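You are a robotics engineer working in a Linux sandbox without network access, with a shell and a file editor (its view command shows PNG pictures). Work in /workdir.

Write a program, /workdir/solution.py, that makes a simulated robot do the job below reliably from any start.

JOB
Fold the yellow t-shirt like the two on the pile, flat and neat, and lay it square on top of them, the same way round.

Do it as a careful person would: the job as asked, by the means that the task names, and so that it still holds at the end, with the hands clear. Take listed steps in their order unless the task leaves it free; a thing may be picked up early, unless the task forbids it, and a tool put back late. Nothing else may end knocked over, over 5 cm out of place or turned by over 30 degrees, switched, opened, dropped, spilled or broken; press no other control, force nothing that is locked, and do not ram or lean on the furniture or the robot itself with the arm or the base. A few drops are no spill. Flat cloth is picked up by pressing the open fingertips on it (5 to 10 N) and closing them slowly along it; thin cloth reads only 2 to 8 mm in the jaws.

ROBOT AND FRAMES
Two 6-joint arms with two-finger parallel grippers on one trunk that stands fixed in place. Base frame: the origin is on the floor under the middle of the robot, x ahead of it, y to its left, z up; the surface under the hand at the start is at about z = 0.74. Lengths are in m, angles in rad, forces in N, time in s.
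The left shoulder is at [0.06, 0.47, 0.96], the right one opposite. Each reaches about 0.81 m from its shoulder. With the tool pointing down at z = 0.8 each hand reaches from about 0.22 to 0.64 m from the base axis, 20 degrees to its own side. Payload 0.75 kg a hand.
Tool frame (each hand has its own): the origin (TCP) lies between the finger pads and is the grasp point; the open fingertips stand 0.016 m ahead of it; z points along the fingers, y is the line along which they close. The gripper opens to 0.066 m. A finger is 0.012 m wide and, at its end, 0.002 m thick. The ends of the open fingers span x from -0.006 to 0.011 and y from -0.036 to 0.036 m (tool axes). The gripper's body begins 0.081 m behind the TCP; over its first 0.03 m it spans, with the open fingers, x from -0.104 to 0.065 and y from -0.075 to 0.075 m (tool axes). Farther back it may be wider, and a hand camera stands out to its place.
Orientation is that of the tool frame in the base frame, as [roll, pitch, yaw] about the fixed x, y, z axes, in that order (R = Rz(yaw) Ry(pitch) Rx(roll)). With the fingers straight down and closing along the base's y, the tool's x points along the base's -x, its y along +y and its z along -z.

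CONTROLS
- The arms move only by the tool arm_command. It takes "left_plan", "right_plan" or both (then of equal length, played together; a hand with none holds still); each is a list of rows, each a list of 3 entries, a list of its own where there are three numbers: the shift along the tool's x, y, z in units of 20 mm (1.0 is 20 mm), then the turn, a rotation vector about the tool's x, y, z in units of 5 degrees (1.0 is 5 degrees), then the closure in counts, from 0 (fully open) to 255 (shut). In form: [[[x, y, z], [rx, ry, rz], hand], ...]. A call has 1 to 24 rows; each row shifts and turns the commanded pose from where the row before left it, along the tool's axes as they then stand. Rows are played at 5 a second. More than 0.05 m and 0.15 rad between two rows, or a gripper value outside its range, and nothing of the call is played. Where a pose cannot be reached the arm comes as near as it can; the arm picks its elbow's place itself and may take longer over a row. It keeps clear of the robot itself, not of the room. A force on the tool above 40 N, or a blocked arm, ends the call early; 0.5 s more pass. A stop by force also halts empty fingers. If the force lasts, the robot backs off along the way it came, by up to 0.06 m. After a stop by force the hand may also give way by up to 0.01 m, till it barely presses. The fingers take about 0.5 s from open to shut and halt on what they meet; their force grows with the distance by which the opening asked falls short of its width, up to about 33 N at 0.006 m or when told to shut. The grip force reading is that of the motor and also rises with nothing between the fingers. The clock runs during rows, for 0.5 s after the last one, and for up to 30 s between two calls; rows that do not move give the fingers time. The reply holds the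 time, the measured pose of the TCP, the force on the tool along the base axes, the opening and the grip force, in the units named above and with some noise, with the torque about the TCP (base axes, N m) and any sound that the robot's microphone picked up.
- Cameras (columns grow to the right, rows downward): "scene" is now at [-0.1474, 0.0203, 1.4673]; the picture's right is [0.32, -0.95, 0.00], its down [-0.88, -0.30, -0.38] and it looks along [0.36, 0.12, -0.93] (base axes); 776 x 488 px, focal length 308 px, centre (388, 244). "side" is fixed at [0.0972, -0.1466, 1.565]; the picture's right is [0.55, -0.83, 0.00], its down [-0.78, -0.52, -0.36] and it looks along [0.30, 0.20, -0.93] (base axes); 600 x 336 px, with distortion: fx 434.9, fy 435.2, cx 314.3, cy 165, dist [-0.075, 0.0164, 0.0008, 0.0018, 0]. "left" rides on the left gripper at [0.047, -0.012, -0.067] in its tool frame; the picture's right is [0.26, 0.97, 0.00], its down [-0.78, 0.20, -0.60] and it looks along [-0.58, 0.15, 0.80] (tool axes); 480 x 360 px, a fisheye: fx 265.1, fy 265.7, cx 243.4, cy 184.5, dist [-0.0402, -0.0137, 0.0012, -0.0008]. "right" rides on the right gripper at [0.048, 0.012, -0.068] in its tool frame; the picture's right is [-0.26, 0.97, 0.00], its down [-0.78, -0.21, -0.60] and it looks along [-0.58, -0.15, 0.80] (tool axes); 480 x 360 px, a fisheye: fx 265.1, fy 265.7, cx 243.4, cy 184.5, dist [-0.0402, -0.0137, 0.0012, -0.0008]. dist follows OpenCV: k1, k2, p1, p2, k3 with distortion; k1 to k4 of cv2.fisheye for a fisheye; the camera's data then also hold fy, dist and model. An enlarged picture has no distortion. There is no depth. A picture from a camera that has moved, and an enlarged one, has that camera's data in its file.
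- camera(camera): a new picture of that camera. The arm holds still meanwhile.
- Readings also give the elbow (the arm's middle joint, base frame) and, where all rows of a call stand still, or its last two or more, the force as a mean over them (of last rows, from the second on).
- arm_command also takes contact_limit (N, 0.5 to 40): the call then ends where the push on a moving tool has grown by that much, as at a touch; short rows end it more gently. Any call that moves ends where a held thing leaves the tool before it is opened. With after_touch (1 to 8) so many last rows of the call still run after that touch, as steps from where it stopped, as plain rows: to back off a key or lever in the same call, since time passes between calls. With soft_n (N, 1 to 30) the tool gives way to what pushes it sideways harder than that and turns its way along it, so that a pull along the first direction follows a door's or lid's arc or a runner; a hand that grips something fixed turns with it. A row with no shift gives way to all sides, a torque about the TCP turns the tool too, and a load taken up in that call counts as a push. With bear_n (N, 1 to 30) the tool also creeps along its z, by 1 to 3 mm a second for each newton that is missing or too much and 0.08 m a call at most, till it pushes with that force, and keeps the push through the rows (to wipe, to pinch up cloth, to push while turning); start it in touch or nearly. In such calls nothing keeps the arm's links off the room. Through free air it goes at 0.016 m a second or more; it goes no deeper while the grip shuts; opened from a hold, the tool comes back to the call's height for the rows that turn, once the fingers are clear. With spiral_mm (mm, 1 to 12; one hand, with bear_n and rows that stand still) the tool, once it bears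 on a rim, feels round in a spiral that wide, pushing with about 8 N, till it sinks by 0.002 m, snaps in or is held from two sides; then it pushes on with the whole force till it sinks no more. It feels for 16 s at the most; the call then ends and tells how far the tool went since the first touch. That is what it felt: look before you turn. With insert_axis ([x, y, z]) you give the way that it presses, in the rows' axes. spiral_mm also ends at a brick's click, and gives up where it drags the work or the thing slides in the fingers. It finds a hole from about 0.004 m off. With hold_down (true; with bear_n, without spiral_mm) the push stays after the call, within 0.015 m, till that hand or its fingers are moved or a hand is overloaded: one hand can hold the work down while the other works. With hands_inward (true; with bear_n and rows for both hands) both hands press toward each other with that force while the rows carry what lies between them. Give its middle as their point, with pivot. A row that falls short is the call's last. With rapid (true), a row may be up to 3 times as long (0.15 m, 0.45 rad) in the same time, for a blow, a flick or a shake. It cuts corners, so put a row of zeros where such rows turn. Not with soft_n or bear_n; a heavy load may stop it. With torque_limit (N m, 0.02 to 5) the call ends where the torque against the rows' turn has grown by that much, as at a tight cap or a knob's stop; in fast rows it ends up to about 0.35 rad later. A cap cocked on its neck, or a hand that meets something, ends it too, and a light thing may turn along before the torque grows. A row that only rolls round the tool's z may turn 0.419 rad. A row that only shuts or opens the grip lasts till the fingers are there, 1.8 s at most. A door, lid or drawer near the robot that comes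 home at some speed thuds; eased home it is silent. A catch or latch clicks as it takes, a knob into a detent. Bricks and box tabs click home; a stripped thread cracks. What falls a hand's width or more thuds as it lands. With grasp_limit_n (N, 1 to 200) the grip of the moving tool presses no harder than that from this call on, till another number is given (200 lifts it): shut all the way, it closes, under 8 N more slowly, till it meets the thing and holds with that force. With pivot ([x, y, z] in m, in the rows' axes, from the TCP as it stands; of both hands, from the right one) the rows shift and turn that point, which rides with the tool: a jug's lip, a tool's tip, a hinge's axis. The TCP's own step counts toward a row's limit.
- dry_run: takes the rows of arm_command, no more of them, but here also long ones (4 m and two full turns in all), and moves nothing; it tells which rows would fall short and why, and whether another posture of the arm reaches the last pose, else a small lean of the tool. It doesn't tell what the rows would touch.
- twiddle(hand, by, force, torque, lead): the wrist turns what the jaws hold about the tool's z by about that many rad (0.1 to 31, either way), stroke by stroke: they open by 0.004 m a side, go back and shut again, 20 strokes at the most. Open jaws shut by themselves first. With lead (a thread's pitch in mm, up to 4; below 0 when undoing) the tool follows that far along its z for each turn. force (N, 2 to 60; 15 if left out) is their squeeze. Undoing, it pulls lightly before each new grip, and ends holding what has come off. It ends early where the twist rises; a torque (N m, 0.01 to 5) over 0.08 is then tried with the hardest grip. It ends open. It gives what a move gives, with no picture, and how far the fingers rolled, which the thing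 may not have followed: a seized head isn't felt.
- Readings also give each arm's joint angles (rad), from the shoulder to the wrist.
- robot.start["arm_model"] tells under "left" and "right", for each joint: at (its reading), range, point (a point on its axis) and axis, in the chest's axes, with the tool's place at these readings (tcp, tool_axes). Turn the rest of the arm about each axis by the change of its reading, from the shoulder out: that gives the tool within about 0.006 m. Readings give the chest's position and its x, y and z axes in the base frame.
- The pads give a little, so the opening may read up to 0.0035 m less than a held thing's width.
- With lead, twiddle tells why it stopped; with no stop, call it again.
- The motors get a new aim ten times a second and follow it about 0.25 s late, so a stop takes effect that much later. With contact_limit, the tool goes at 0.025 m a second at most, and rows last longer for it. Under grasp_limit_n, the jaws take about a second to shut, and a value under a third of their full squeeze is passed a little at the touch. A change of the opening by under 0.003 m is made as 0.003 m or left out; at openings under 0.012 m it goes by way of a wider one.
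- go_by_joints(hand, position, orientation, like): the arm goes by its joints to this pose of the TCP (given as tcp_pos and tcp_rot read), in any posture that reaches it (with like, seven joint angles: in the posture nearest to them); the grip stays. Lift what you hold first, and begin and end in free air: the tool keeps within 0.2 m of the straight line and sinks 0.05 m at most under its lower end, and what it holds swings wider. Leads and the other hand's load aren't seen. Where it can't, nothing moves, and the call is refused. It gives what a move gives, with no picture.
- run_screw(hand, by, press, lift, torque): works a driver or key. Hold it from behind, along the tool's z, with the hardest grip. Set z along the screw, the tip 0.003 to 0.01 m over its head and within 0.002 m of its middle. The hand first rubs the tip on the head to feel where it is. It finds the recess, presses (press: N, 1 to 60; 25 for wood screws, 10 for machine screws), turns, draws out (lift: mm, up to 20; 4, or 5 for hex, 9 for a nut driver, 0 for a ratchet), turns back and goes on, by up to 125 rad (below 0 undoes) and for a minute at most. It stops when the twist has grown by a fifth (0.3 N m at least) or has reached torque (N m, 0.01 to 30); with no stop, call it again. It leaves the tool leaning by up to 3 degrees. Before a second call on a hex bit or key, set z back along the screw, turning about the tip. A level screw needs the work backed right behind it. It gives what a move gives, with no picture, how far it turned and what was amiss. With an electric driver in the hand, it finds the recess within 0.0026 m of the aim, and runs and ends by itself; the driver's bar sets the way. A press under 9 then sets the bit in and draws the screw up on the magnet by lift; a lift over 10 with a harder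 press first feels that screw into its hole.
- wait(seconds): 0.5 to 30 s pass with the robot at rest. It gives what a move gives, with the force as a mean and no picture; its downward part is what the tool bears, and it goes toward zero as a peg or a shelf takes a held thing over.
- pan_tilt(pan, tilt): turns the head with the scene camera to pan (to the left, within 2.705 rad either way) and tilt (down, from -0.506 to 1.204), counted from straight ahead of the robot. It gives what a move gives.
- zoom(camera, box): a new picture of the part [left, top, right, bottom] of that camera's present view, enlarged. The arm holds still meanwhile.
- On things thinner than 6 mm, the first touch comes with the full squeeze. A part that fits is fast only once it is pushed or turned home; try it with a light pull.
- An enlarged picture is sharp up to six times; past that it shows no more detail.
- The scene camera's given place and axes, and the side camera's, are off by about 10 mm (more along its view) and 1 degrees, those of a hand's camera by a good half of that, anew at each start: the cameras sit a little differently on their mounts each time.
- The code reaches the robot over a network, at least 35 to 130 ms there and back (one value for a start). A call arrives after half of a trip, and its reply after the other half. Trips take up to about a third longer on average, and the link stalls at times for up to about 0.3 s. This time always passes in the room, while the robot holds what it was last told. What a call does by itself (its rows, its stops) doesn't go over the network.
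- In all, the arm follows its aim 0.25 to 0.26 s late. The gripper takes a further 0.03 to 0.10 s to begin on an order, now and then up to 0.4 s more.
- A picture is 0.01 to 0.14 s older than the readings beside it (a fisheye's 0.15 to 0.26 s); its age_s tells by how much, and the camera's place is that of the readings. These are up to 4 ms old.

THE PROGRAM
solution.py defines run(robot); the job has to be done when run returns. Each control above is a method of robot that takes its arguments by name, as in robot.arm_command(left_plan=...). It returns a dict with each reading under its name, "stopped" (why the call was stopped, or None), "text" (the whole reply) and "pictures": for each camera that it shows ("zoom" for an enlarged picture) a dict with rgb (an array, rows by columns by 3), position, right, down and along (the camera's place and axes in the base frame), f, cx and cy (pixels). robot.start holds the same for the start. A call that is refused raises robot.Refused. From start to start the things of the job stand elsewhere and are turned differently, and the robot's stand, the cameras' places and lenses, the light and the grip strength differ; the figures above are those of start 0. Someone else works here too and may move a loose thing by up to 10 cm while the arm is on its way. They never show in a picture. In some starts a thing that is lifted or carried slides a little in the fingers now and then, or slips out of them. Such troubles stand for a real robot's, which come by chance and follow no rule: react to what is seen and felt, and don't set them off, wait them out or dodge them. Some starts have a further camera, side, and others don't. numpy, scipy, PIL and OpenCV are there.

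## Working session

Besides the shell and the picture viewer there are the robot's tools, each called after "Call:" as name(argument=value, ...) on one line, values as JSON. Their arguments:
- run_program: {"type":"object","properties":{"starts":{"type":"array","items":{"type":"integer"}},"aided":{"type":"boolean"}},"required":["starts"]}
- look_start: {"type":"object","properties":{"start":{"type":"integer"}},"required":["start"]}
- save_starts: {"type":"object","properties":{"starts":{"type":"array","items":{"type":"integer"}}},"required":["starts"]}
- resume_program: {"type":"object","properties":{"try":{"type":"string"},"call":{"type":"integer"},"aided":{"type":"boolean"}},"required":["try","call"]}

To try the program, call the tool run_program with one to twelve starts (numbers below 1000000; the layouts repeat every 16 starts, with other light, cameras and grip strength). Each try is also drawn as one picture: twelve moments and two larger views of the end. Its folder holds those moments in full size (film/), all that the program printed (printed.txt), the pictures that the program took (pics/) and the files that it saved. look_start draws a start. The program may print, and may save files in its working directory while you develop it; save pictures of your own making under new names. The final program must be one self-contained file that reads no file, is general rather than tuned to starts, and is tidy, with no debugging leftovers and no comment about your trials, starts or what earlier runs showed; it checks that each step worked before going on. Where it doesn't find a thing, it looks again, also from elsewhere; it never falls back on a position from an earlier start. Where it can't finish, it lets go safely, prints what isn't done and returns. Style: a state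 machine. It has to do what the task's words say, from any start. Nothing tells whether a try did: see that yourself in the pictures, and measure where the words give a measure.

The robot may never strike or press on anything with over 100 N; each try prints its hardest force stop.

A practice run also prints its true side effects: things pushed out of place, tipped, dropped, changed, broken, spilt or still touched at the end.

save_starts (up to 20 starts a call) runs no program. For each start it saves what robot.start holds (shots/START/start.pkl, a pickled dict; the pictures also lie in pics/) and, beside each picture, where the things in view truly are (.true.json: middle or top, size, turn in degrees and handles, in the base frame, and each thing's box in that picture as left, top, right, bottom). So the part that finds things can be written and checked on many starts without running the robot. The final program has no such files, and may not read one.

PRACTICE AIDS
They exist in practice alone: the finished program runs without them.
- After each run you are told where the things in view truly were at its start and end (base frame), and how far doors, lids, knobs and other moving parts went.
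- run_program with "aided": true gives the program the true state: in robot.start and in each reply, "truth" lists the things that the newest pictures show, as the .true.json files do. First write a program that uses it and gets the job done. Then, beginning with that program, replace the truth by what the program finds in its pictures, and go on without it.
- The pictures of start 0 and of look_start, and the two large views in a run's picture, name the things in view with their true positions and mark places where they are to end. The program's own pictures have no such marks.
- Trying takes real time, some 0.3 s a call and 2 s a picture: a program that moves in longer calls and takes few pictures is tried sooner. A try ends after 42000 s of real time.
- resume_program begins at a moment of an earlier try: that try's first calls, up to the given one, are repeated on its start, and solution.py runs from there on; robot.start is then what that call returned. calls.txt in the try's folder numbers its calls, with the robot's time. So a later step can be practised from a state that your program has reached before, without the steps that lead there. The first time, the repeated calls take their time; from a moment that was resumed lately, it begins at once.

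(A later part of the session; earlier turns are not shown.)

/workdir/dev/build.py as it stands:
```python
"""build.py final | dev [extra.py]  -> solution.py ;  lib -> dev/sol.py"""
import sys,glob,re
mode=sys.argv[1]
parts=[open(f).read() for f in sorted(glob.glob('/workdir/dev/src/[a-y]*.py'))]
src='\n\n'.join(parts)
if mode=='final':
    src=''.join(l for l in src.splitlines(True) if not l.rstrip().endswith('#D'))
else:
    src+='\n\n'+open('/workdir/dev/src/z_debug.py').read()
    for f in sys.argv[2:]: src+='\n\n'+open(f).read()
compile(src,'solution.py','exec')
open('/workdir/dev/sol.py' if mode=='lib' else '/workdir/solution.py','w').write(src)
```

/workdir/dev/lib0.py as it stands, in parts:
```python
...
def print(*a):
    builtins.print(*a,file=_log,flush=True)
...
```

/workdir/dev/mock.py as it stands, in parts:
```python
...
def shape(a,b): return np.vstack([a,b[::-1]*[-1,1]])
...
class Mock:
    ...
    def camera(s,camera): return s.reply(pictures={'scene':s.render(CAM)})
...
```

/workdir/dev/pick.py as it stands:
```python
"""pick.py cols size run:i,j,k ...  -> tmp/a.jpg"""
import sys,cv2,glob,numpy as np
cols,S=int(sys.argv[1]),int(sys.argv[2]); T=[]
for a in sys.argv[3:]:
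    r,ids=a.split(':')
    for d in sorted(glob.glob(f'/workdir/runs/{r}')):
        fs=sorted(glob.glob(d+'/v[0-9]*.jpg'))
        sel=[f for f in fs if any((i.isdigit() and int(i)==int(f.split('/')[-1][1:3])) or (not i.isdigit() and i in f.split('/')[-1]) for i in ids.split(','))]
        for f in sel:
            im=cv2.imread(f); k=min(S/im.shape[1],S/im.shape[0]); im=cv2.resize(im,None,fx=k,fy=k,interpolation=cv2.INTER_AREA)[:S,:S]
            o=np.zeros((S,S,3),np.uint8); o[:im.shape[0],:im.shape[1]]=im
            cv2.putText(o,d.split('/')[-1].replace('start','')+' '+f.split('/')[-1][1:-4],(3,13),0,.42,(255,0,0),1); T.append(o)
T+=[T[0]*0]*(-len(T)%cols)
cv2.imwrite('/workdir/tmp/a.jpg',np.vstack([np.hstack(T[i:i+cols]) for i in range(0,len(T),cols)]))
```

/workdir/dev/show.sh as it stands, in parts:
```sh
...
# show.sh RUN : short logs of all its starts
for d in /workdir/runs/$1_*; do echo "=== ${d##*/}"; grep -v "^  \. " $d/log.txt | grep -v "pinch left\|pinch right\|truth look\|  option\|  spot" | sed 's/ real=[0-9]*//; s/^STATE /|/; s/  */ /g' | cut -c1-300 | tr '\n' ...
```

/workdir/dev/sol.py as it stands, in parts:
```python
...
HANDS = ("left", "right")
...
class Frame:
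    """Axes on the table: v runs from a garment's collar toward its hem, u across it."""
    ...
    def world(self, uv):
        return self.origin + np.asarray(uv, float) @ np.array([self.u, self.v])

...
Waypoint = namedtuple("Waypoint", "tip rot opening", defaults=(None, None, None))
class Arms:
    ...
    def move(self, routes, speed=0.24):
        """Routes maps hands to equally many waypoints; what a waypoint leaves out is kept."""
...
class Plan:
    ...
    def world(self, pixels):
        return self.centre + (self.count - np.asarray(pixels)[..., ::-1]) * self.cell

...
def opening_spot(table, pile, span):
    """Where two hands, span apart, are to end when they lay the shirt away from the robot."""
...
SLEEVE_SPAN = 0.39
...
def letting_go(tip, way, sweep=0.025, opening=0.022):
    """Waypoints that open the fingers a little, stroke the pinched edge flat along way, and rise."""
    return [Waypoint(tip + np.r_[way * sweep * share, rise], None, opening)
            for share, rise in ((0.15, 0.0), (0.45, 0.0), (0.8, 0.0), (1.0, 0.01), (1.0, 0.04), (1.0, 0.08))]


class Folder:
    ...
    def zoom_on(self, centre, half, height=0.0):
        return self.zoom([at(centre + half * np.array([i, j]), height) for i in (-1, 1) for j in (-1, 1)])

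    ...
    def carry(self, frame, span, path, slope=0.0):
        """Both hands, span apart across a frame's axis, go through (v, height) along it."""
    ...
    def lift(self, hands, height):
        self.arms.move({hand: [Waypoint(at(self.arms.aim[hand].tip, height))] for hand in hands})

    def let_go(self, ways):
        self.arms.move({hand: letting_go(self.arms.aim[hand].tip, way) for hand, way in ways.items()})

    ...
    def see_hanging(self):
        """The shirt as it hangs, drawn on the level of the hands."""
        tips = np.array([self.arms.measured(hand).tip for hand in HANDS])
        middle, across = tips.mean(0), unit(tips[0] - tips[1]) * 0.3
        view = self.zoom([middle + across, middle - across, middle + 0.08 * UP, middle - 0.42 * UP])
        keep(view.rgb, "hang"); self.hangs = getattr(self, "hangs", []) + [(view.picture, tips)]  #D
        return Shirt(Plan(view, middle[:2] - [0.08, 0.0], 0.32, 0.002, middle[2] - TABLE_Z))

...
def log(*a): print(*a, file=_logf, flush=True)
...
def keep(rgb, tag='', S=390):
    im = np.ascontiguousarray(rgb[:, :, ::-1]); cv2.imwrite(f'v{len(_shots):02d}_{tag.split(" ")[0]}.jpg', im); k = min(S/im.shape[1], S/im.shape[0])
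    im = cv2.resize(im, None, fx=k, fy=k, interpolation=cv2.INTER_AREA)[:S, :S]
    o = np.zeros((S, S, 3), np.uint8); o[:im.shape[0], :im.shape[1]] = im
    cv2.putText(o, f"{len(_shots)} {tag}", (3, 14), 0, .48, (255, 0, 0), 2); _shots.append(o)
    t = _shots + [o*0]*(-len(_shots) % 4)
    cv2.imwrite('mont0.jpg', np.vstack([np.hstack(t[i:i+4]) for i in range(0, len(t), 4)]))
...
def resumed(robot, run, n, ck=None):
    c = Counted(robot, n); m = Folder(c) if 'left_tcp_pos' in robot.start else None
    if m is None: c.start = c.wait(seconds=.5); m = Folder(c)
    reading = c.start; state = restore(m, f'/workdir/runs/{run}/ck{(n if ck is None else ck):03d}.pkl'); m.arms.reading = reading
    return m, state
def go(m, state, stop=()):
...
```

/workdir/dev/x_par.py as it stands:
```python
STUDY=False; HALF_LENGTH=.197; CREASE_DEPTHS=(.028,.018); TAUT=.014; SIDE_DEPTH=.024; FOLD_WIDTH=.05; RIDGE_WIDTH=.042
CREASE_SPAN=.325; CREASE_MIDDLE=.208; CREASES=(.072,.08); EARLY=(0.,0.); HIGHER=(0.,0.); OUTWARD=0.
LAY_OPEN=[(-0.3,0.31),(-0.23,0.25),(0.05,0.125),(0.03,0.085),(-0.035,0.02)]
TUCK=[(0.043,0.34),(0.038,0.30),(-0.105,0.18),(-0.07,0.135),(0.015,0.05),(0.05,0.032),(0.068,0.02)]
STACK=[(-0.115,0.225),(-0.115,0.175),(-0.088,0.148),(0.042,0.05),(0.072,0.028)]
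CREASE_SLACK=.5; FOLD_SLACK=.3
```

View /workdir/tmp/a.jpg

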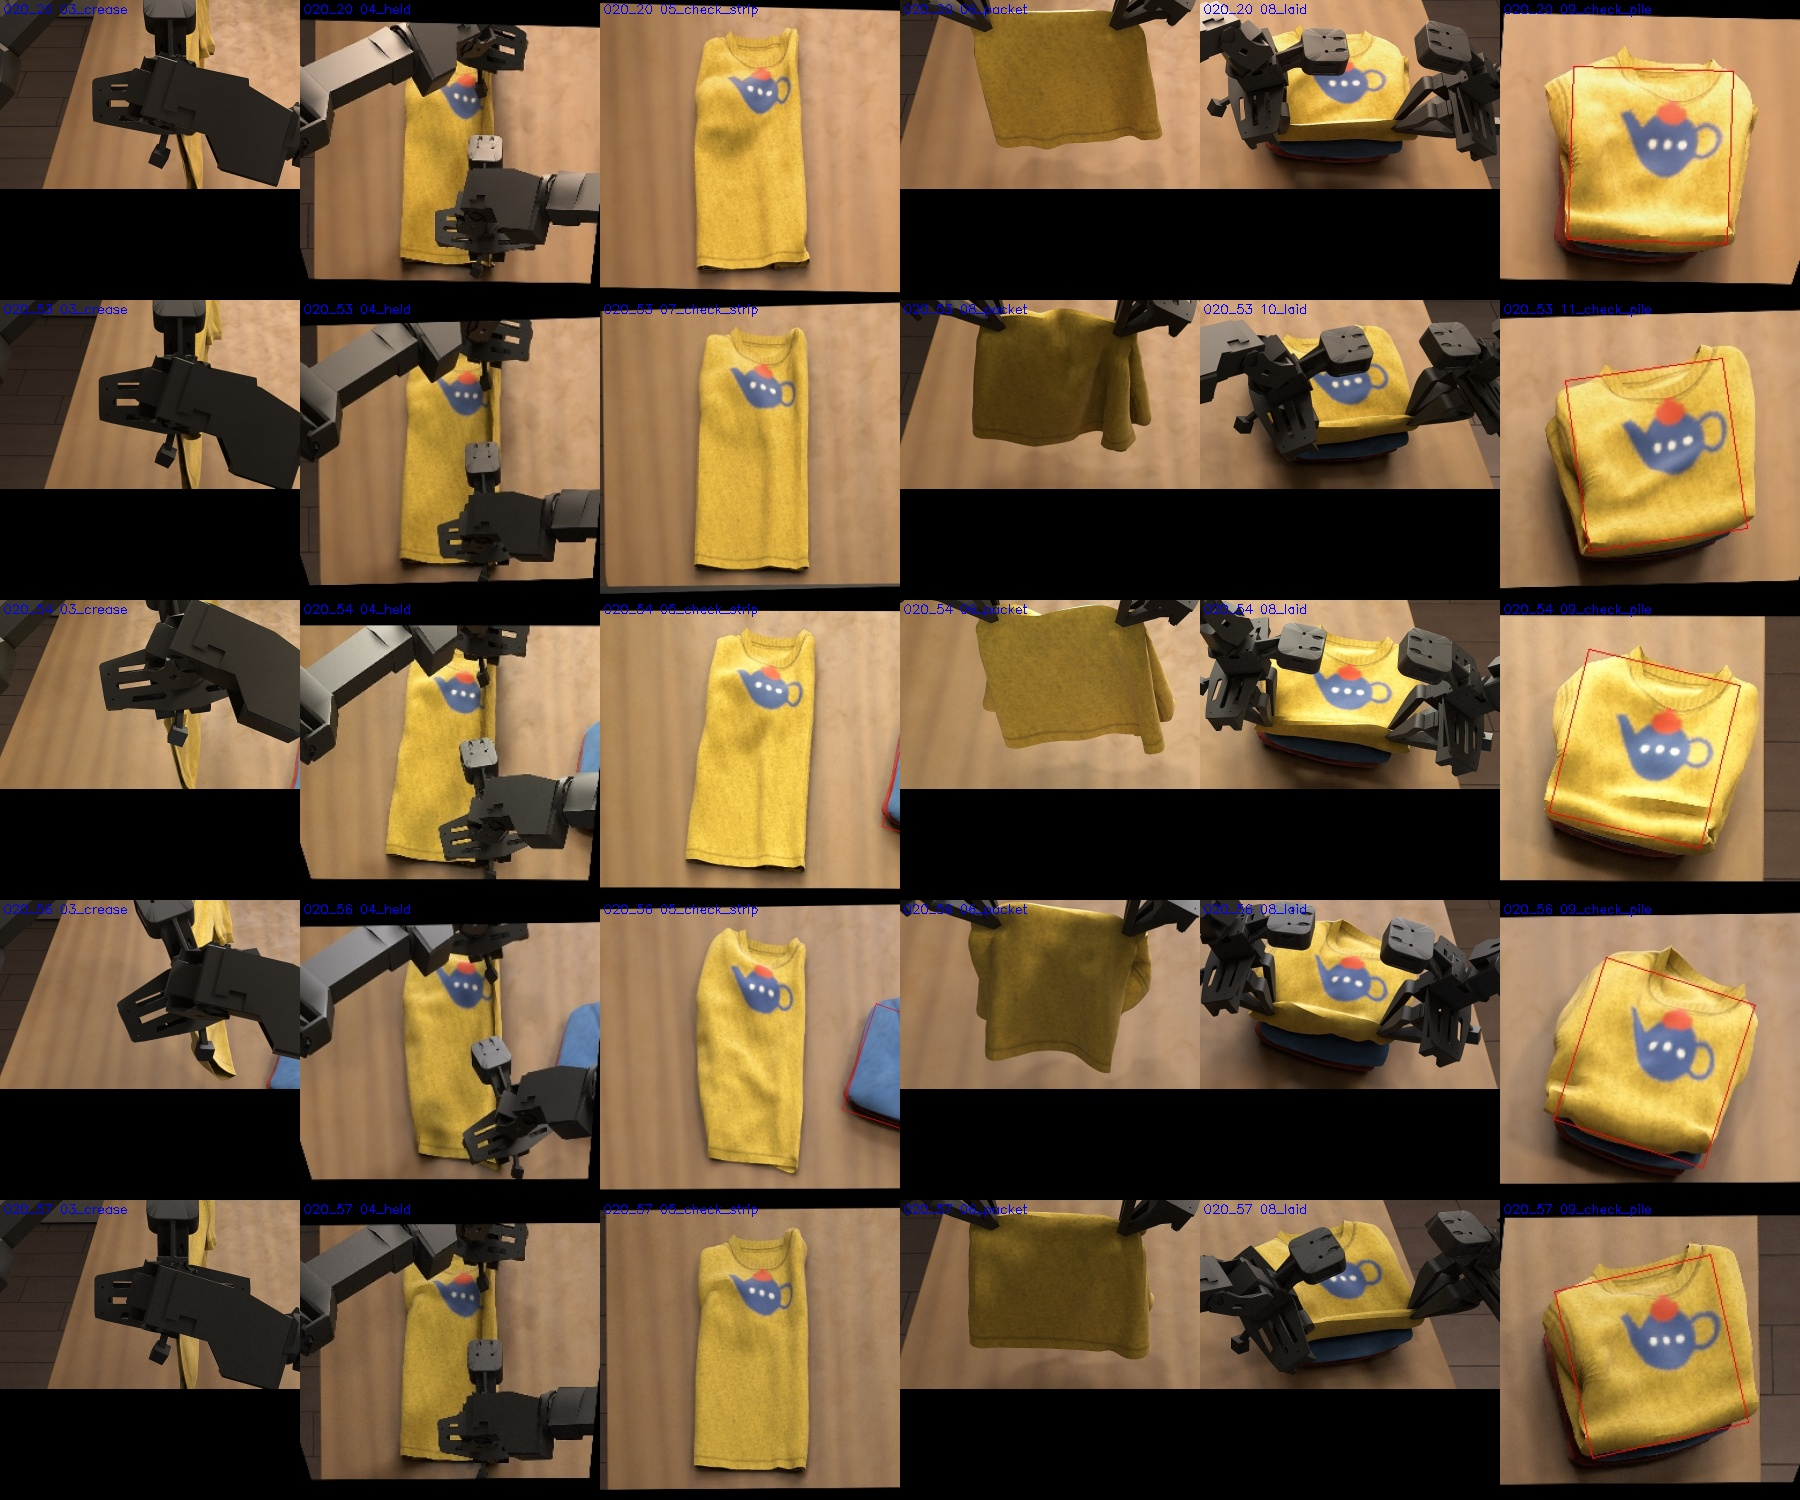

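```bash
cd /workdir; for d in runs/019_* runs/020_*; do echo -n "${d##*/} "; awk '/STATE open_heap/{f=1} f&&/pinch left|pinch right/{p=$0} /STATE spread/{print substr(p,1,60); print "     ",last; exit} /^  \. /{last=$0}' $d/log.txt | cut -c1-200; done 2>/dev/null | grep -v "^$" | sed 's/real=[0-9]* //'
```

```text
019_start24    pinch left meet [0.296 0.198] place [0.291 0.194] cost 0.
        . t=19.9 n=9 l:[0.296 0.197 0.767] lag[ 4 -2 -3] F[ 4 -4 -7] o=4.7 r:[0.435 0.047 0.754] lag[ -1  -2 -16] F[14 15 -9] o=1.4
019_start29    pinch left meet [0.3   0.118] place [0.294 0.116] cost 0.
        . t=19.5 n=9 l:[0.299 0.117 0.765] lag[-2  0 -5] F[ 3 -4 -7] o=3.3 r:[ 0.38  -0.071  0.76 ] lag[  1  -1 -10] F[ 7  8 -7] o=2.4
019_start30    pinch left meet [0.406 0.054] place [0.4   0.055] cost 0.
        . t=18.4 n=9 l:[0.404 0.055 0.758] lag[ -4   1 -12] F[ 4 -4 -7] o=2.9 r:[ 0.491 -0.134  0.757] lag[ -3   0 -13] F[12  9 -6] o=2.4
019_start32    pinch left meet [0.326 0.025] place [0.32  0.022] cost 0.
        . t=20.0 n=9 l:[0.325 0.025 0.759] lag[ -1   3 -11] F[ 3 -6 -7] o=3.8 r:[ 0.445 -0.141  0.761] lag[-1 -1 -9] F[10  7 -6] o=2.4
019_start35    pinch left meet [0.307 0.103] place [0.301 0.101] cost 0.
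        . t=21.2 n=9 l:[0.305 0.103 0.762] lag[-2  2 -8] F[ 1 -2 -8] o=3.9 r:[ 0.383 -0.084  0.762] lag[ 1 -1 -8] F[ 6  7 -6] o=2.0
019_start41    pinch left meet [0.33  0.014] place [0.325 0.011] cost 0.
        . t=17.9 n=9 l:[0.331 0.013 0.757] lag[  0   0 -13] F[ 4 -8 -8] o=4.0 r:[ 0.453 -0.148  0.76 ] lag[  1  -1 -10] F[ 8  6 -6] o=2.2
020_start20    pinch left meet [0.364 0.102] place [0.358 0.101] cost 0.
        . t=18.8 n=9 l:[0.363 0.103 0.761] lag[-2  1 -9] F[ 3 -4 -8] o=2.8 r:[ 0.436 -0.088  0.76 ] lag[ -1  -1 -10] F[ 9  7 -6] o=2.4
020_start45    pinch left meet [0.298 0.119] place [0.292 0.117] cost 0.
        . t=18.0 n=9 l:[0.295 0.12  0.764] lag[-2  1 -6] F[ 1 -3 -6] o=3.8 r:[ 0.378 -0.072  0.76 ] lag[ -1  -1 -10] F[ 6  7 -8] o=2.3
020_start47    pinch left meet [0.39  0.197] place [0.384 0.196] cost 0.
        . t=19.2 n=9 l:[0.386 0.196 0.764] lag[-2  0 -6] F[ 3 -3 -7] o=4.4 r:[0.429 0.003 0.755] lag[ -2  -2 -15] F[11 12 -7] o=2.4
020_start49    pinch left meet [0.418 0.072] place [0.412 0.072] cost 0.
        . t=19.5 n=9 l:[0.414 0.074 0.756] lag[ -5   3 -14] F[ 0  0 -7] o=3.0 r:[ 0.469 -0.132  0.76 ] lag[ -2   0 -10] F[ 9  7 -6] o=3.0
020_start50    pinch left meet [0.435 0.217] place [0.429 0.215] cost 0.
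        . t=19.7 n=9 l:[0.431 0.214 0.761] lag[-5 -1 -9] F[-1  1 -7] o=3.7 r:[0.51  0.027 0.753] lag[ -4  -1 -17] F[14 12 -7] o=1.9
020_start53    pinch left meet [0.374 0.075] place [0.369 0.071] cost 0.
        . t=19.6 n=9 l:[0.372 0.074 0.761] lag[-2  0 -9] F[ 7 -9 -7] o=4.2 r:[ 0.528 -0.057  0.754] lag[ -2  -1 -16] F[19 12 -7] o=2.2
020_start54    pinch left meet [0.34 0.15] place [0.335 0.147] cost 0.06
        . t=20.1 n=9 l:[0.339 0.15  0.764] lag[ 0  0 -6] F[ 4 -5 -8] o=4.1 r:[0.503 0.027 0.754] lag[ -2  -2 -16] F[15 13 -8] o=2.2
020_start55    pinch left meet [ 0.341 -0.101] place [ 0.335 -0.103] cos
        . t=20.8 n=2 l:[ 0.34  -0.1    0.759] lag[ -3   1 -11] F[  8 -16  -7] o=2.7 r:[ 0.468 -0.267  0.761] lag[-3  0 -9] F[ 2  1 -6] o=1.5
020_start56    pinch left meet [0.298 0.193] place [0.293 0.19 ] cost 0.
        . t=18.9 n=9 l:[0.296 0.193 0.768] lag[ 0 -1 -2] F[ 4 -4 -6] o=3.6 r:[0.438 0.044 0.755] lag[ -2  -2 -15] F[14 13 -8] o=1.0
020_start57    pinch left meet [0.33  0.014] place [0.325 0.012] cost 0.
        . t=18.2 n=9 l:[0.329 0.014 0.759] lag[ -1   2 -11] F[ 3 -4 -7] o=3.6 r:[ 0.451 -0.148  0.76 ] lag[ -1   0 -10] F[ 9  6 -7] o=1.8
020_start59    pinch left meet [0.413 0.103] place [0.407 0.103] cost 0.
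        . t=18.5 n=9 l:[0.41  0.103 0.758] lag[ -4   1 -12] F[ 2 -3 -7] o=3.4 r:[ 0.443 -0.095  0.759] lag[ -3   1 -11] F[ 8  7 -7] o=2.5
020_start60    pinch left meet [0.394 0.111] place [0.388 0.111] cost 0.
        . t=34.4 n=9 l:[0.393 0.11  0.761] lag[-3  0 -9] F[ 5 -6 -7] o=5.4 r:[ 0.449 -0.084  0.758] lag[ -1  -1 -12] F[ 8  7 -7] o=1.9
```

```bash
cd /workdir; python3 dev/pick.py 5 340 020_start45:0,1,2,3,4 019_start30:0,1,2,3,4 020_start20:0,1,2 020_start55:0,1
```

```text
(no output)
```

View /workdir/tmp/a.jpg

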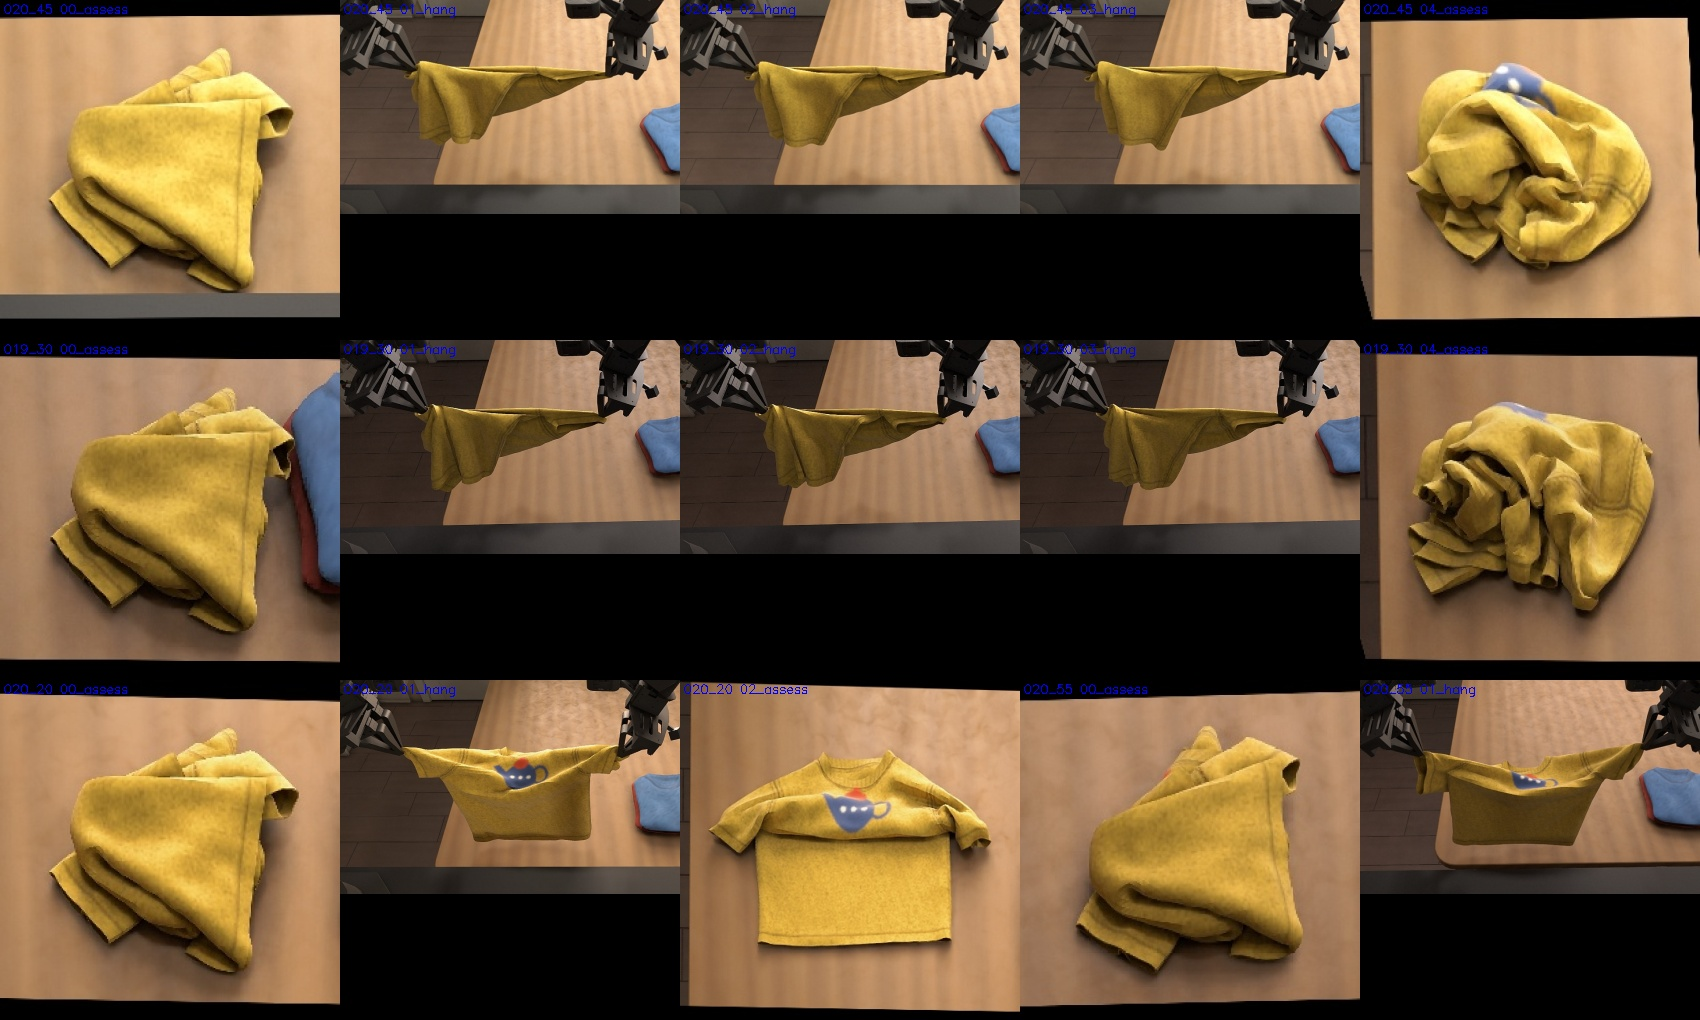

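```bash
cd /workdir; ls runs/020_start45/film runs/020_start45/pics | head -60; python3 dev/pick.py 2 800 020_start45:1,3 019_start30:1,3; grep -A12 "STATE spread" runs/020_start45/log.txt | head -16 | cut -c1-190
```

```text
runs/020_start45/film:
00_0s.png
01_4s.png
02_11s.png
03_18s.png
04_23s.png
05_30s.png
06_36s.png
07_41s.png
08_48s.png
09_54s.png
10_59s.png
11_62s.png

runs/020_start45/pics:
000_left.json
000_left.png
000_right.json
000_right.png
000_scene.json
000_scene.png
000_side.json
000_side.png
003_scene.json
003_scene.png
004_zoom.json
004_zoom.png
006_zoom.json
006_zoom.png
008_zoom.json
008_zoom.png
011_zoom.json
011_zoom.png
012_zoom.json
012_zoom.png
013_zoom.json
013_zoom.png
015_zoom.json
015_zoom.png
027_zoom.json
027_zoom.png
036_zoom.json
036_zoom.png
046_zoom.json
046_zoom.png
051_zoom.json
051_zoom.png
052_zoom.json
052_zoom.png
053_zoom.json
053_zoom.png
060_zoom.json
060_zoom.png
061_zoom.json
061_zoom.png
062_zoom.json
062_zoom.png
069_zoom.json
069_zoom.png
070_zoom.json
STATE spread call=16 t=18.0 real=205
   spot [0.53 0.12] [1. 0.]
  . t=19.4 real=297 n=3 l:[0.294 0.122 0.862] lag[-3  3 -8] F[-1  0 -7] o=3.8 r:[ 0.377 -0.072  0.858] lag[ -2  -1 -12] F[ 1  1 -6] o=2.3
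  . t=21.0 real=369 n=5 l:[0.279 0.24  1.034] lag[-1  0 -6] F[-1  0 -5] o=3.8 r:[0.28  0.002 1.023] lag[  0   2 -17] F[ 0  2 -5] o=2.3
  . t=21.7 real=395 n=1 l:[0.28  0.24  1.074] lag[ 0  0 -6] F[ 0  1 -5] o=3.8 r:[0.28  0.001 1.075] lag[ 0  1 -5] F[ -5 -10  -6] o=2.3
  . t=22.5 real=417 n=1 l:[0.282 0.252 1.081] lag[ 2 -3  1] F[ 7 -6  4] o=3.8 r:[ 0.281 -0.011  1.07 ] lag[  1   4 -10] F[ 8 16  6] o=2.3
  . t=23.2 real=436 n=1 l:[0.281 0.266 1.08 ] lag[ 1 -4  0] F[ 6 -7  3] o=3.8 r:[ 0.279 -0.025  1.071] lag[-1  5 -9] F[ 7 15  6] o=2.3
  . t=24.0 real=456 n=1 l:[0.278 0.277 1.082] lag[-2 -8  2] F[  7 -10   4] o=3.8 r:[ 0.274 -0.036  1.072] lag[-6  9 -8] F[ 8 18  6] o=2.3
  . t=24.7 real=478 n=1 l:[0.276 0.287 1.083] lag[ -4 -13   3] F[  6 -14   4] o=3.8 r:[ 0.269 -0.048  1.074] lag[-11  12  -6] F[ 7 22  5] o=2.3
  . t=26.0 real=512 n=3 l:[0.328 0.203 1.098] lag[-2  3 -2] F[-6  5 -6] o=3.8 r:[0.331 0.04  1.1  ] lag[1 0 0] F[ -8 -15  -8] o=2.3
  . t=30.3 real=624 n=19 l:[0.292 0.199 1.16 ] lag[ 2 -1 -1] F[ 6 -6  7] o=3.8 r:[0.287 0.042 0.966] lag[ -3   2 -13] F[ 8 16  2] o=2.3
  . t=31.5 real=663 n=3 l:[0.282 0.239 1.08 ] lag[ 2 -1  0] F[ 7 -6  5] o=3.8 r:[0.281 0.005 1.064] lag[  1   5 -16] F[ 1  2 -4] o=2.3
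  . t=32.2 real=692 n=1 l:[0.282 0.252 1.08 ] lag[ 2 -3  0] F[ 6 -6  4] o=3.8 r:[ 0.281 -0.01   1.071] lag[ 1  5 -9] F[ 7 15  6] o=2.3
```

View /workdir/tmp/a.jpg

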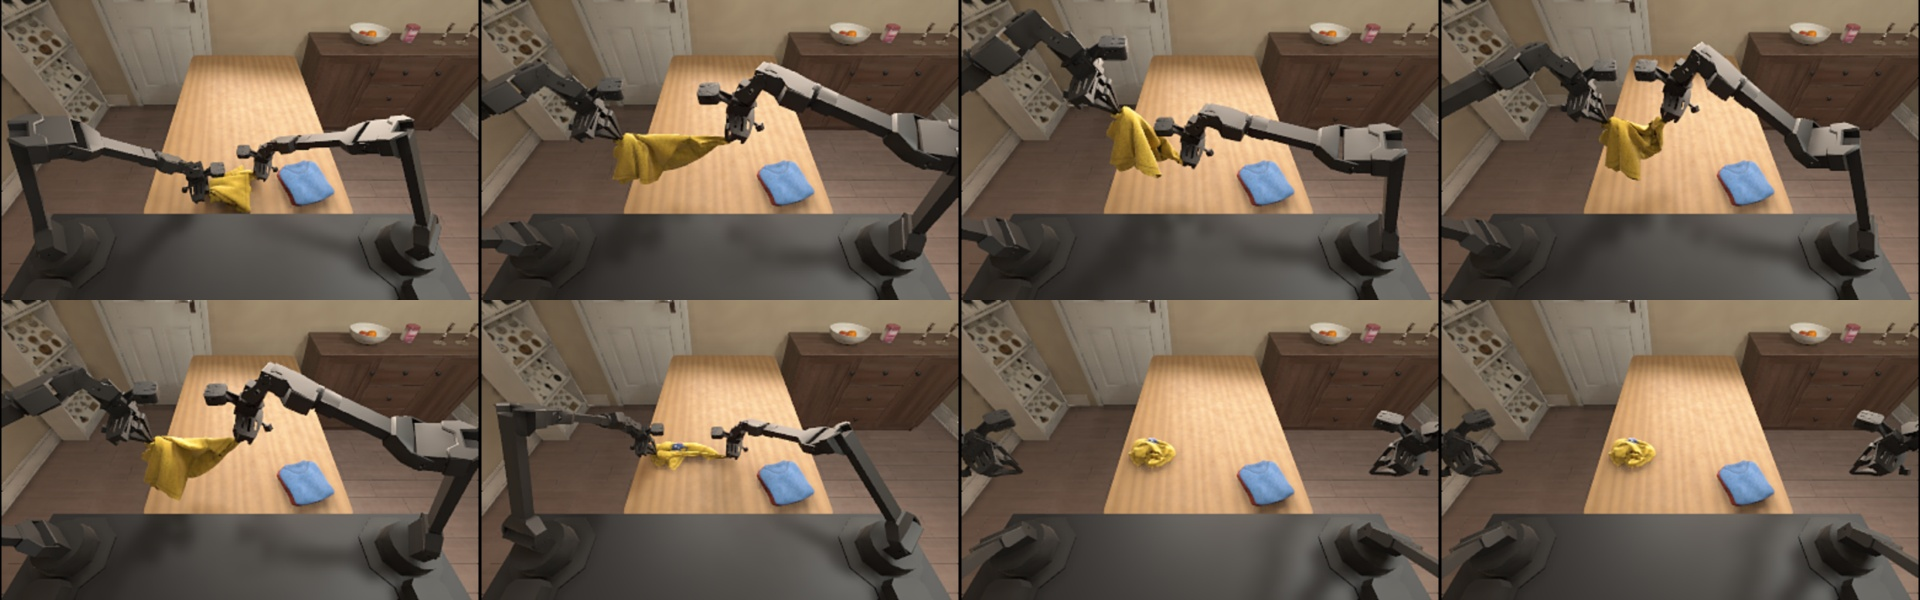

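```bash
cd /workdir; python3 - <<'E'
import cv2,glob,numpy as np
fs=sorted(glob.glob('runs/020_start45/film/*.png'))[3:11]
T=[cv2.resize(cv2.imread(f),None,fx=1,fy=1) for f in fs]; print(T[0].shape)
T=[cv2.resize(t,(480,int(480*t.shape[0]/t.shape[1]))) for t in T]
cv2.imwrite('tmp/a.jpg',np.vstack([np.hstack(T[i:i+4]) for i in (0,4)]))
E
grep -A14 "STATE lay_open" runs/020_start45/log.txt | cut -c1-190 | head -20
```

```text
(400, 640, 3)
STATE lay_open call=40 t=44.2 real=1172
  . t=47.7 real=1269 n=14 l:[0.494 0.279 0.762] lag[ -1 -14   2] F[11 -8 -2] o=3.8 r:[ 0.484 -0.041  0.752] lag[-11  12  -8] F[14 17 -5] o=2.3
  . t=49.5 real=1315 n=6 l:[0.491 0.315 0.831] lag[-4 -3 -9] F[-1  0 -5] o=22.0 r:[ 0.492 -0.08   0.821] lag[ -3  -2 -19] F[ 1  1 -6] o=22.3
STATE assess call=42 t=49.5 real=1315
  . t=52.4 real=1327 n=12 l:[0.238 0.495 1.006] lag[-2 -5 -4] F[ 0  0 -6] o=31.9 r:[ 0.238 -0.496  1.004] lag[-2  4 -6] F[ 1 -1 -5] o=32.5
   piles [('folded b', [0.348, -0.272, 0.77], -72.0), ('folded r', [0.351, -0.261, 0.75], -75.0)]
   truth look [[0.439, 0.274, 0.742], [0.428, 0.208, 0.75], [0.424, 0.204, 0.768], [0.501, 0.302, 0.755]] [0.538, 0.15, 0.742] open 0.21 top 0.819 corners [[0.439, 0.274], [0.464, 0.125], [0
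   pile ends [29.427 33.085 37.196 33.538] [0.861 0.843 1.563 0.733]
   pile ends [28.178 33.998 38.592 32.772] [0.749 0.842 1.68  0.73 ]
   hem 0.37 area 0.028 print False frame [0.204 0.225] [ 0.987 -0.163]
   upper 0.32
STATE open_heap call=46 t=52.4 real=1331
   FAILED the shirt lies out of reach
STATE recover call=46 t=52.4 real=1331
  . t=53.6 real=1334 n=1 l:[0.237 0.496 1.006] lag[-3 -4 -4] F[ 1 -1 -6] o=31.9
```

View /workdir/tmp/a.jpg

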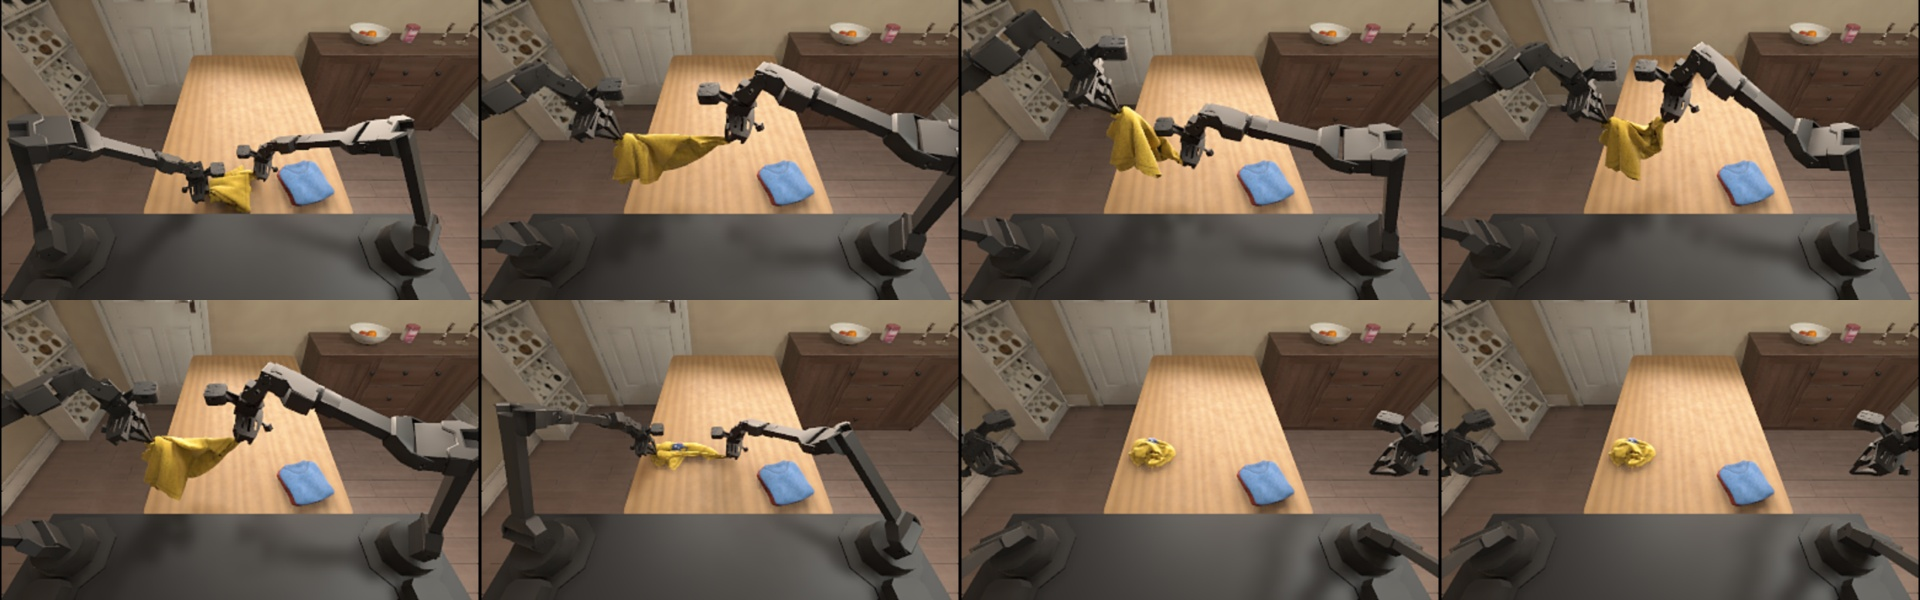

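```bash
cd /workdir; grep -l "was moved" runs/*/log.txt; grep -h "FAILED" runs/01[5-9]_*/log.txt runs/020_*/log.txt | sed 's/[-0-9. ]\+/ /g' | sort | uniq -c | sort -rn | head -20; for d in runs/019_* runs/020_*; do echo -n "${d##*/} "; grep "   piles" $d/log.txt | sed 's/.*folded b., \[\([^]]*\)\], \([-0-9.]*\).*/\1 \2/' | uniq | tr '\n' '|'; echo; done; cat runs/020_start20/printed.txt | tail -20; ls runs/020_start20
```

```text
runs/011_start13/log.txt
runs/011_start5/log.txt
runs/011_start9/log.txt
      8  FAILED the fingertips were not seen clearly
      6  FAILED the shirt lies out of reach
      4  FAILED the right hand holds no cloth
      3  FAILED the pile is not in view
      2  FAILED the left hand holds no cloth
      2  FAILED a hand fell short of its way
      1  FAILED stopped in row (left hand): the force on the tool passed its limit at N (the readings are from after the stop); the commanded pose is now the measured one
019_start24 
019_start29 
019_start30 
019_start32 
019_start35 
019_start41 
020_start20 0.399, -0.245, 0.77 -92.0|
020_start45 0.348, -0.272, 0.77 -72.0|
020_start47    piles []|
020_start49 0.505, -0.319, 0.77 -74.0|   piles []|
020_start50    piles []|
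020_start53 0.397, -0.277, 0.77 -92.0|0.395, -0.239, 0.77 -83.0|0.406, -0.279, 0.77 -80.0|
020_start54 0.403, -0.187, 0.77 -103.0|
020_start55 0.415, -0.45, 0.77 -96.0|
020_start56    piles []|
020_start57 0.375, -0.293, 0.77 -79.0|
020_start59 0.34, -0.284, 0.77 -104.0|0.367, -0.176, 0.77 -100.0|0.351, -0.285, 0.77 -99.0|
020_start60 0.447, -0.284, 0.77 -83.0|
calls.txt
ck000.pkl
ck008.pkl
ck012.pkl
ck016.pkl
ck025.pkl
ck027.pkl
ck031.pkl
ck035.pkl
ck040.pkl
ck043.pkl
ck047.pkl
ck051.pkl
ck058.pkl
film
film.png
log.txt
mont0.jpg
pics
printed.txt
solution.py
v00_assess.jpg
v01_hang.jpg
v02_assess.jpg
v03_crease.jpg
v04_held.jpg
v05_check_strip.jpg
v06_packet.jpg
v07_over.jpg
v08_laid.jpg
v09_check_pile.jpg
```

```bash
cd /workdir; for s in 13 5 9; do grep -B4 -A2 "was moved" runs/011_start$s/log.txt | cut -c1-220 | head -12; echo; done; cat > dev/x_e.py <<'E'
def cam(m,h,tag): keep(m.robot.camera(camera=h)["pictures"][h]["rgb"], tag)
def run(robot):
    m,s=resumed(robot,'020_start45',16)
    try:
        cam(m,'left','held')
        spot=opening_spot(m.table,m.pile,SLEEVE_SPAN)
        m.lift(HANDS,.13); cam(m,'left','lifted')
        m.carry(spot,.24,[(-.25,.3)]); m.carry(spot,.3,[(-.25,.34)]); cam(m,'left','taut'); m.see_hanging()
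        s2=Frame(spot.world([.05,0]),spot.v)
        m.carry(s2,.27,[(-.3,.31),(-.25,.2),(-.09,.06),(-.07,.02)])
        keep(m.zoom_on(spot.origin,.3).rgb,'laid')
        m.arms.move({'left':letting_go(m.arms.aim['left'].tip,spot.u)})
        keep(m.zoom_on(spot.origin,.3).rgb,'freed')
        m.arms.move({'right':[Waypoint(m.arms.aim['right'].tip-np.r_[spot.u*.15,0])]},.12)
        m.let_go({'right':-spot.u})
        go(m,m.assess,('hang_by_crease',))
    except Exception:
        import traceback; log(traceback.format_exc())
E
python3 dev/build.py dev dev/x_par.py dev/x_e.py
```

```text
   hem 0.94 collar 0.002 0.092 0.0046 body [0.005 0.003] sleeves [0.211 0.216] 0.0866054673709952 False
STATE hang_by_shoulders call=28 t=36.3 real=550
   pinch left meet [0.546 0.134] place [0.561 0.14 ] cost 0.22 fingers [ 0.128 -0.267 -0.955] y [0.902 0.432 0.   ] right meet [ 0.56  -0.089] place [ 0.574 -0.096] cost 0.21 fingers [ 0.185  0.343 -0.921] y [-0.881  0.4
  . t=40.2 real=558 n=14 l:[0.562 0.137 0.781] lag[ 1 -3  6] F[ 3 -2  4] o=31.9 r:[ 0.573 -0.096  0.776] lag[-1  1  1] F[-10  -6   3] o=31.7
   FAILED the shirt was moved
STATE recover call=30 t=40.2 real=561
STATE assess call=30 t=40.2 real=561

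   hem 0.97 collar 0.006 0.060 0.0082 body [0.003 0.001] sleeves [0.22 0.21] 0.09582499755431284 True
STATE hang_by_shoulders call=28 t=36.7 real=544
   pinch left meet [0.574 0.101] place [0.589 0.107] cost 0.24 fingers [ 0.16  -0.355 -0.921] y [0.912 0.411 0.   ] right meet [ 0.574 -0.121] place [ 0.588 -0.129] cost 0.20 fingers [ 0.146  0.257 -0.955] y [-0.869  0.4
  . t=40.5 real=551 n=14 l:[0.587 0.107 0.777] lag[-1  0  2] F[-8  5  3] o=31.9 r:[ 0.589 -0.128  0.771] lag[ 1  1 -4] F[-7 -3  3] o=32.1
   FAILED the shirt was moved
STATE recover call=30 t=40.5 real=553
STATE assess call=30 t=40.5 real=553
--
   hem 0.97 collar 0.006 0.061 0.0083 body [0.004 0.001] sleeves [0.22 0.21] 0.09582421586708978 True
STATE hang_by_shoulders call=34 t=43.9 real=566
   pinch left meet [0.574 0.1  ] place [0.589 0.107] cost 0.24 fingers [ 0.16  -0.355 -0.921] y [0.912 0.411 0.   ] right meet [ 0.574 -0.122] place [ 0.588 -0.13 ] cost 0.20 fingers [ 0.146  0.257 -0.955] y [-0.869  0.4
  . t=47.7 real=574 n=14 l:[0.592 0.106 0.779] lag[ 3 -1  4] F[-2  2  4] o=31.9 r:[ 0.589 -0.127  0.781] lag[1 2 6] F[-1  0  3] o=32.1

   hem 0.93 collar -0.016 0.095 0.0049 body [0.005 0.006] sleeves [0.225 0.213] 0.09280000246945516 False
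STATE hang_by_shoulders call=28 t=36.5 real=552
   pinch left meet [0.609 0.115] place [0.623 0.121] cost 0.41 fingers [ 0.241 -0.511 -0.825] y [0.905 0.426 0.   ] right meet [ 0.615 -0.107] place [ 0.627 -0.118] cost 0.42 fingers [ 0.318  0.359 -0.878] y [-0.749  0.6
  . t=40.2 real=561 n=14 l:[0.624 0.122 0.775] lag[1 1 0] F[-13   7   3] o=32.2 r:[ 0.625 -0.117  0.775] lag[-1  1  0] F[-7 -4  3] o=31.6
   FAILED the shirt was moved
STATE recover call=30 t=40.2 real=563
STATE assess call=30 t=40.2 real=563
--
   hem 0.93 collar -0.016 0.095 0.0047 body [0.004 0.007] sleeves [0.226 0.212] 0.09280312648560629 False
STATE hang_by_shoulders call=34 t=43.7 real=580
   pinch left meet [0.609 0.115] place [0.623 0.122] cost 0.41 fingers [ 0.241 -0.511 -0.825] y [0.905 0.426 0.   ] right meet [ 0.615 -0.107] place [ 0.627 -0.117] cost 0.44 fingers [ 0.318  0.359 -0.878] y [-0.749  0.6
  . t=47.5 real=587 n=14 l:[0.621 0.12  0.773] lag[-2 -2 -2] F[-14   7   4] o=32.2 r:[ 0.626 -0.117  0.777] lag[-1  0  2] F[-4 -2  4] o=31.6
```

Call:
resume_program(try="020_start45", call=16, aided=true)

```text
start 45: the program ran to its end; ended at 211 s after 150 calls; force stops 6, the hardest at 52 N; side effects: child tee is still touched; picture: runs/021_start45/film.png
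truly, at the start (base frame, m): yellow t-shirt middle [0.327, 0.021, 0.763], its own corners (two of the hem, then the upper outer ends) [[0.236, 0.013, 0.742], [0.298, -0.055, 0.755], [0.37, -0.074, 0.752], [0.305, 0.126, 0.741]], the middle of its top edge [0.429, -0.027, 0.755], 24% lying open; folded blue t-shirt middle [0.348, -0.272, 0.77], turned -72.0 degrees; folded red t-shirt middle [0.351, -0.261, 0.75], turned -75.0 degrees
truly, at the end (base frame, m): yellow t-shirt middle [0.517, 0.127, 0.752], its own corners (two of the hem, then the upper outer ends) [[0.424, 0.281, 0.753], [0.423, -0.012, 0.756], [0.503, -0.088, 0.756], [0.511, 0.32, 0.763]], the middle of its top edge [0.553, 0.114, 0.746], 45% lying open; folded red t-shirt middle [0.351, -0.261, 0.75], turned -75.0 degrees; folded blue t-shirt middle [0.348, -0.272, 0.77], turned -72.0 degrees
```

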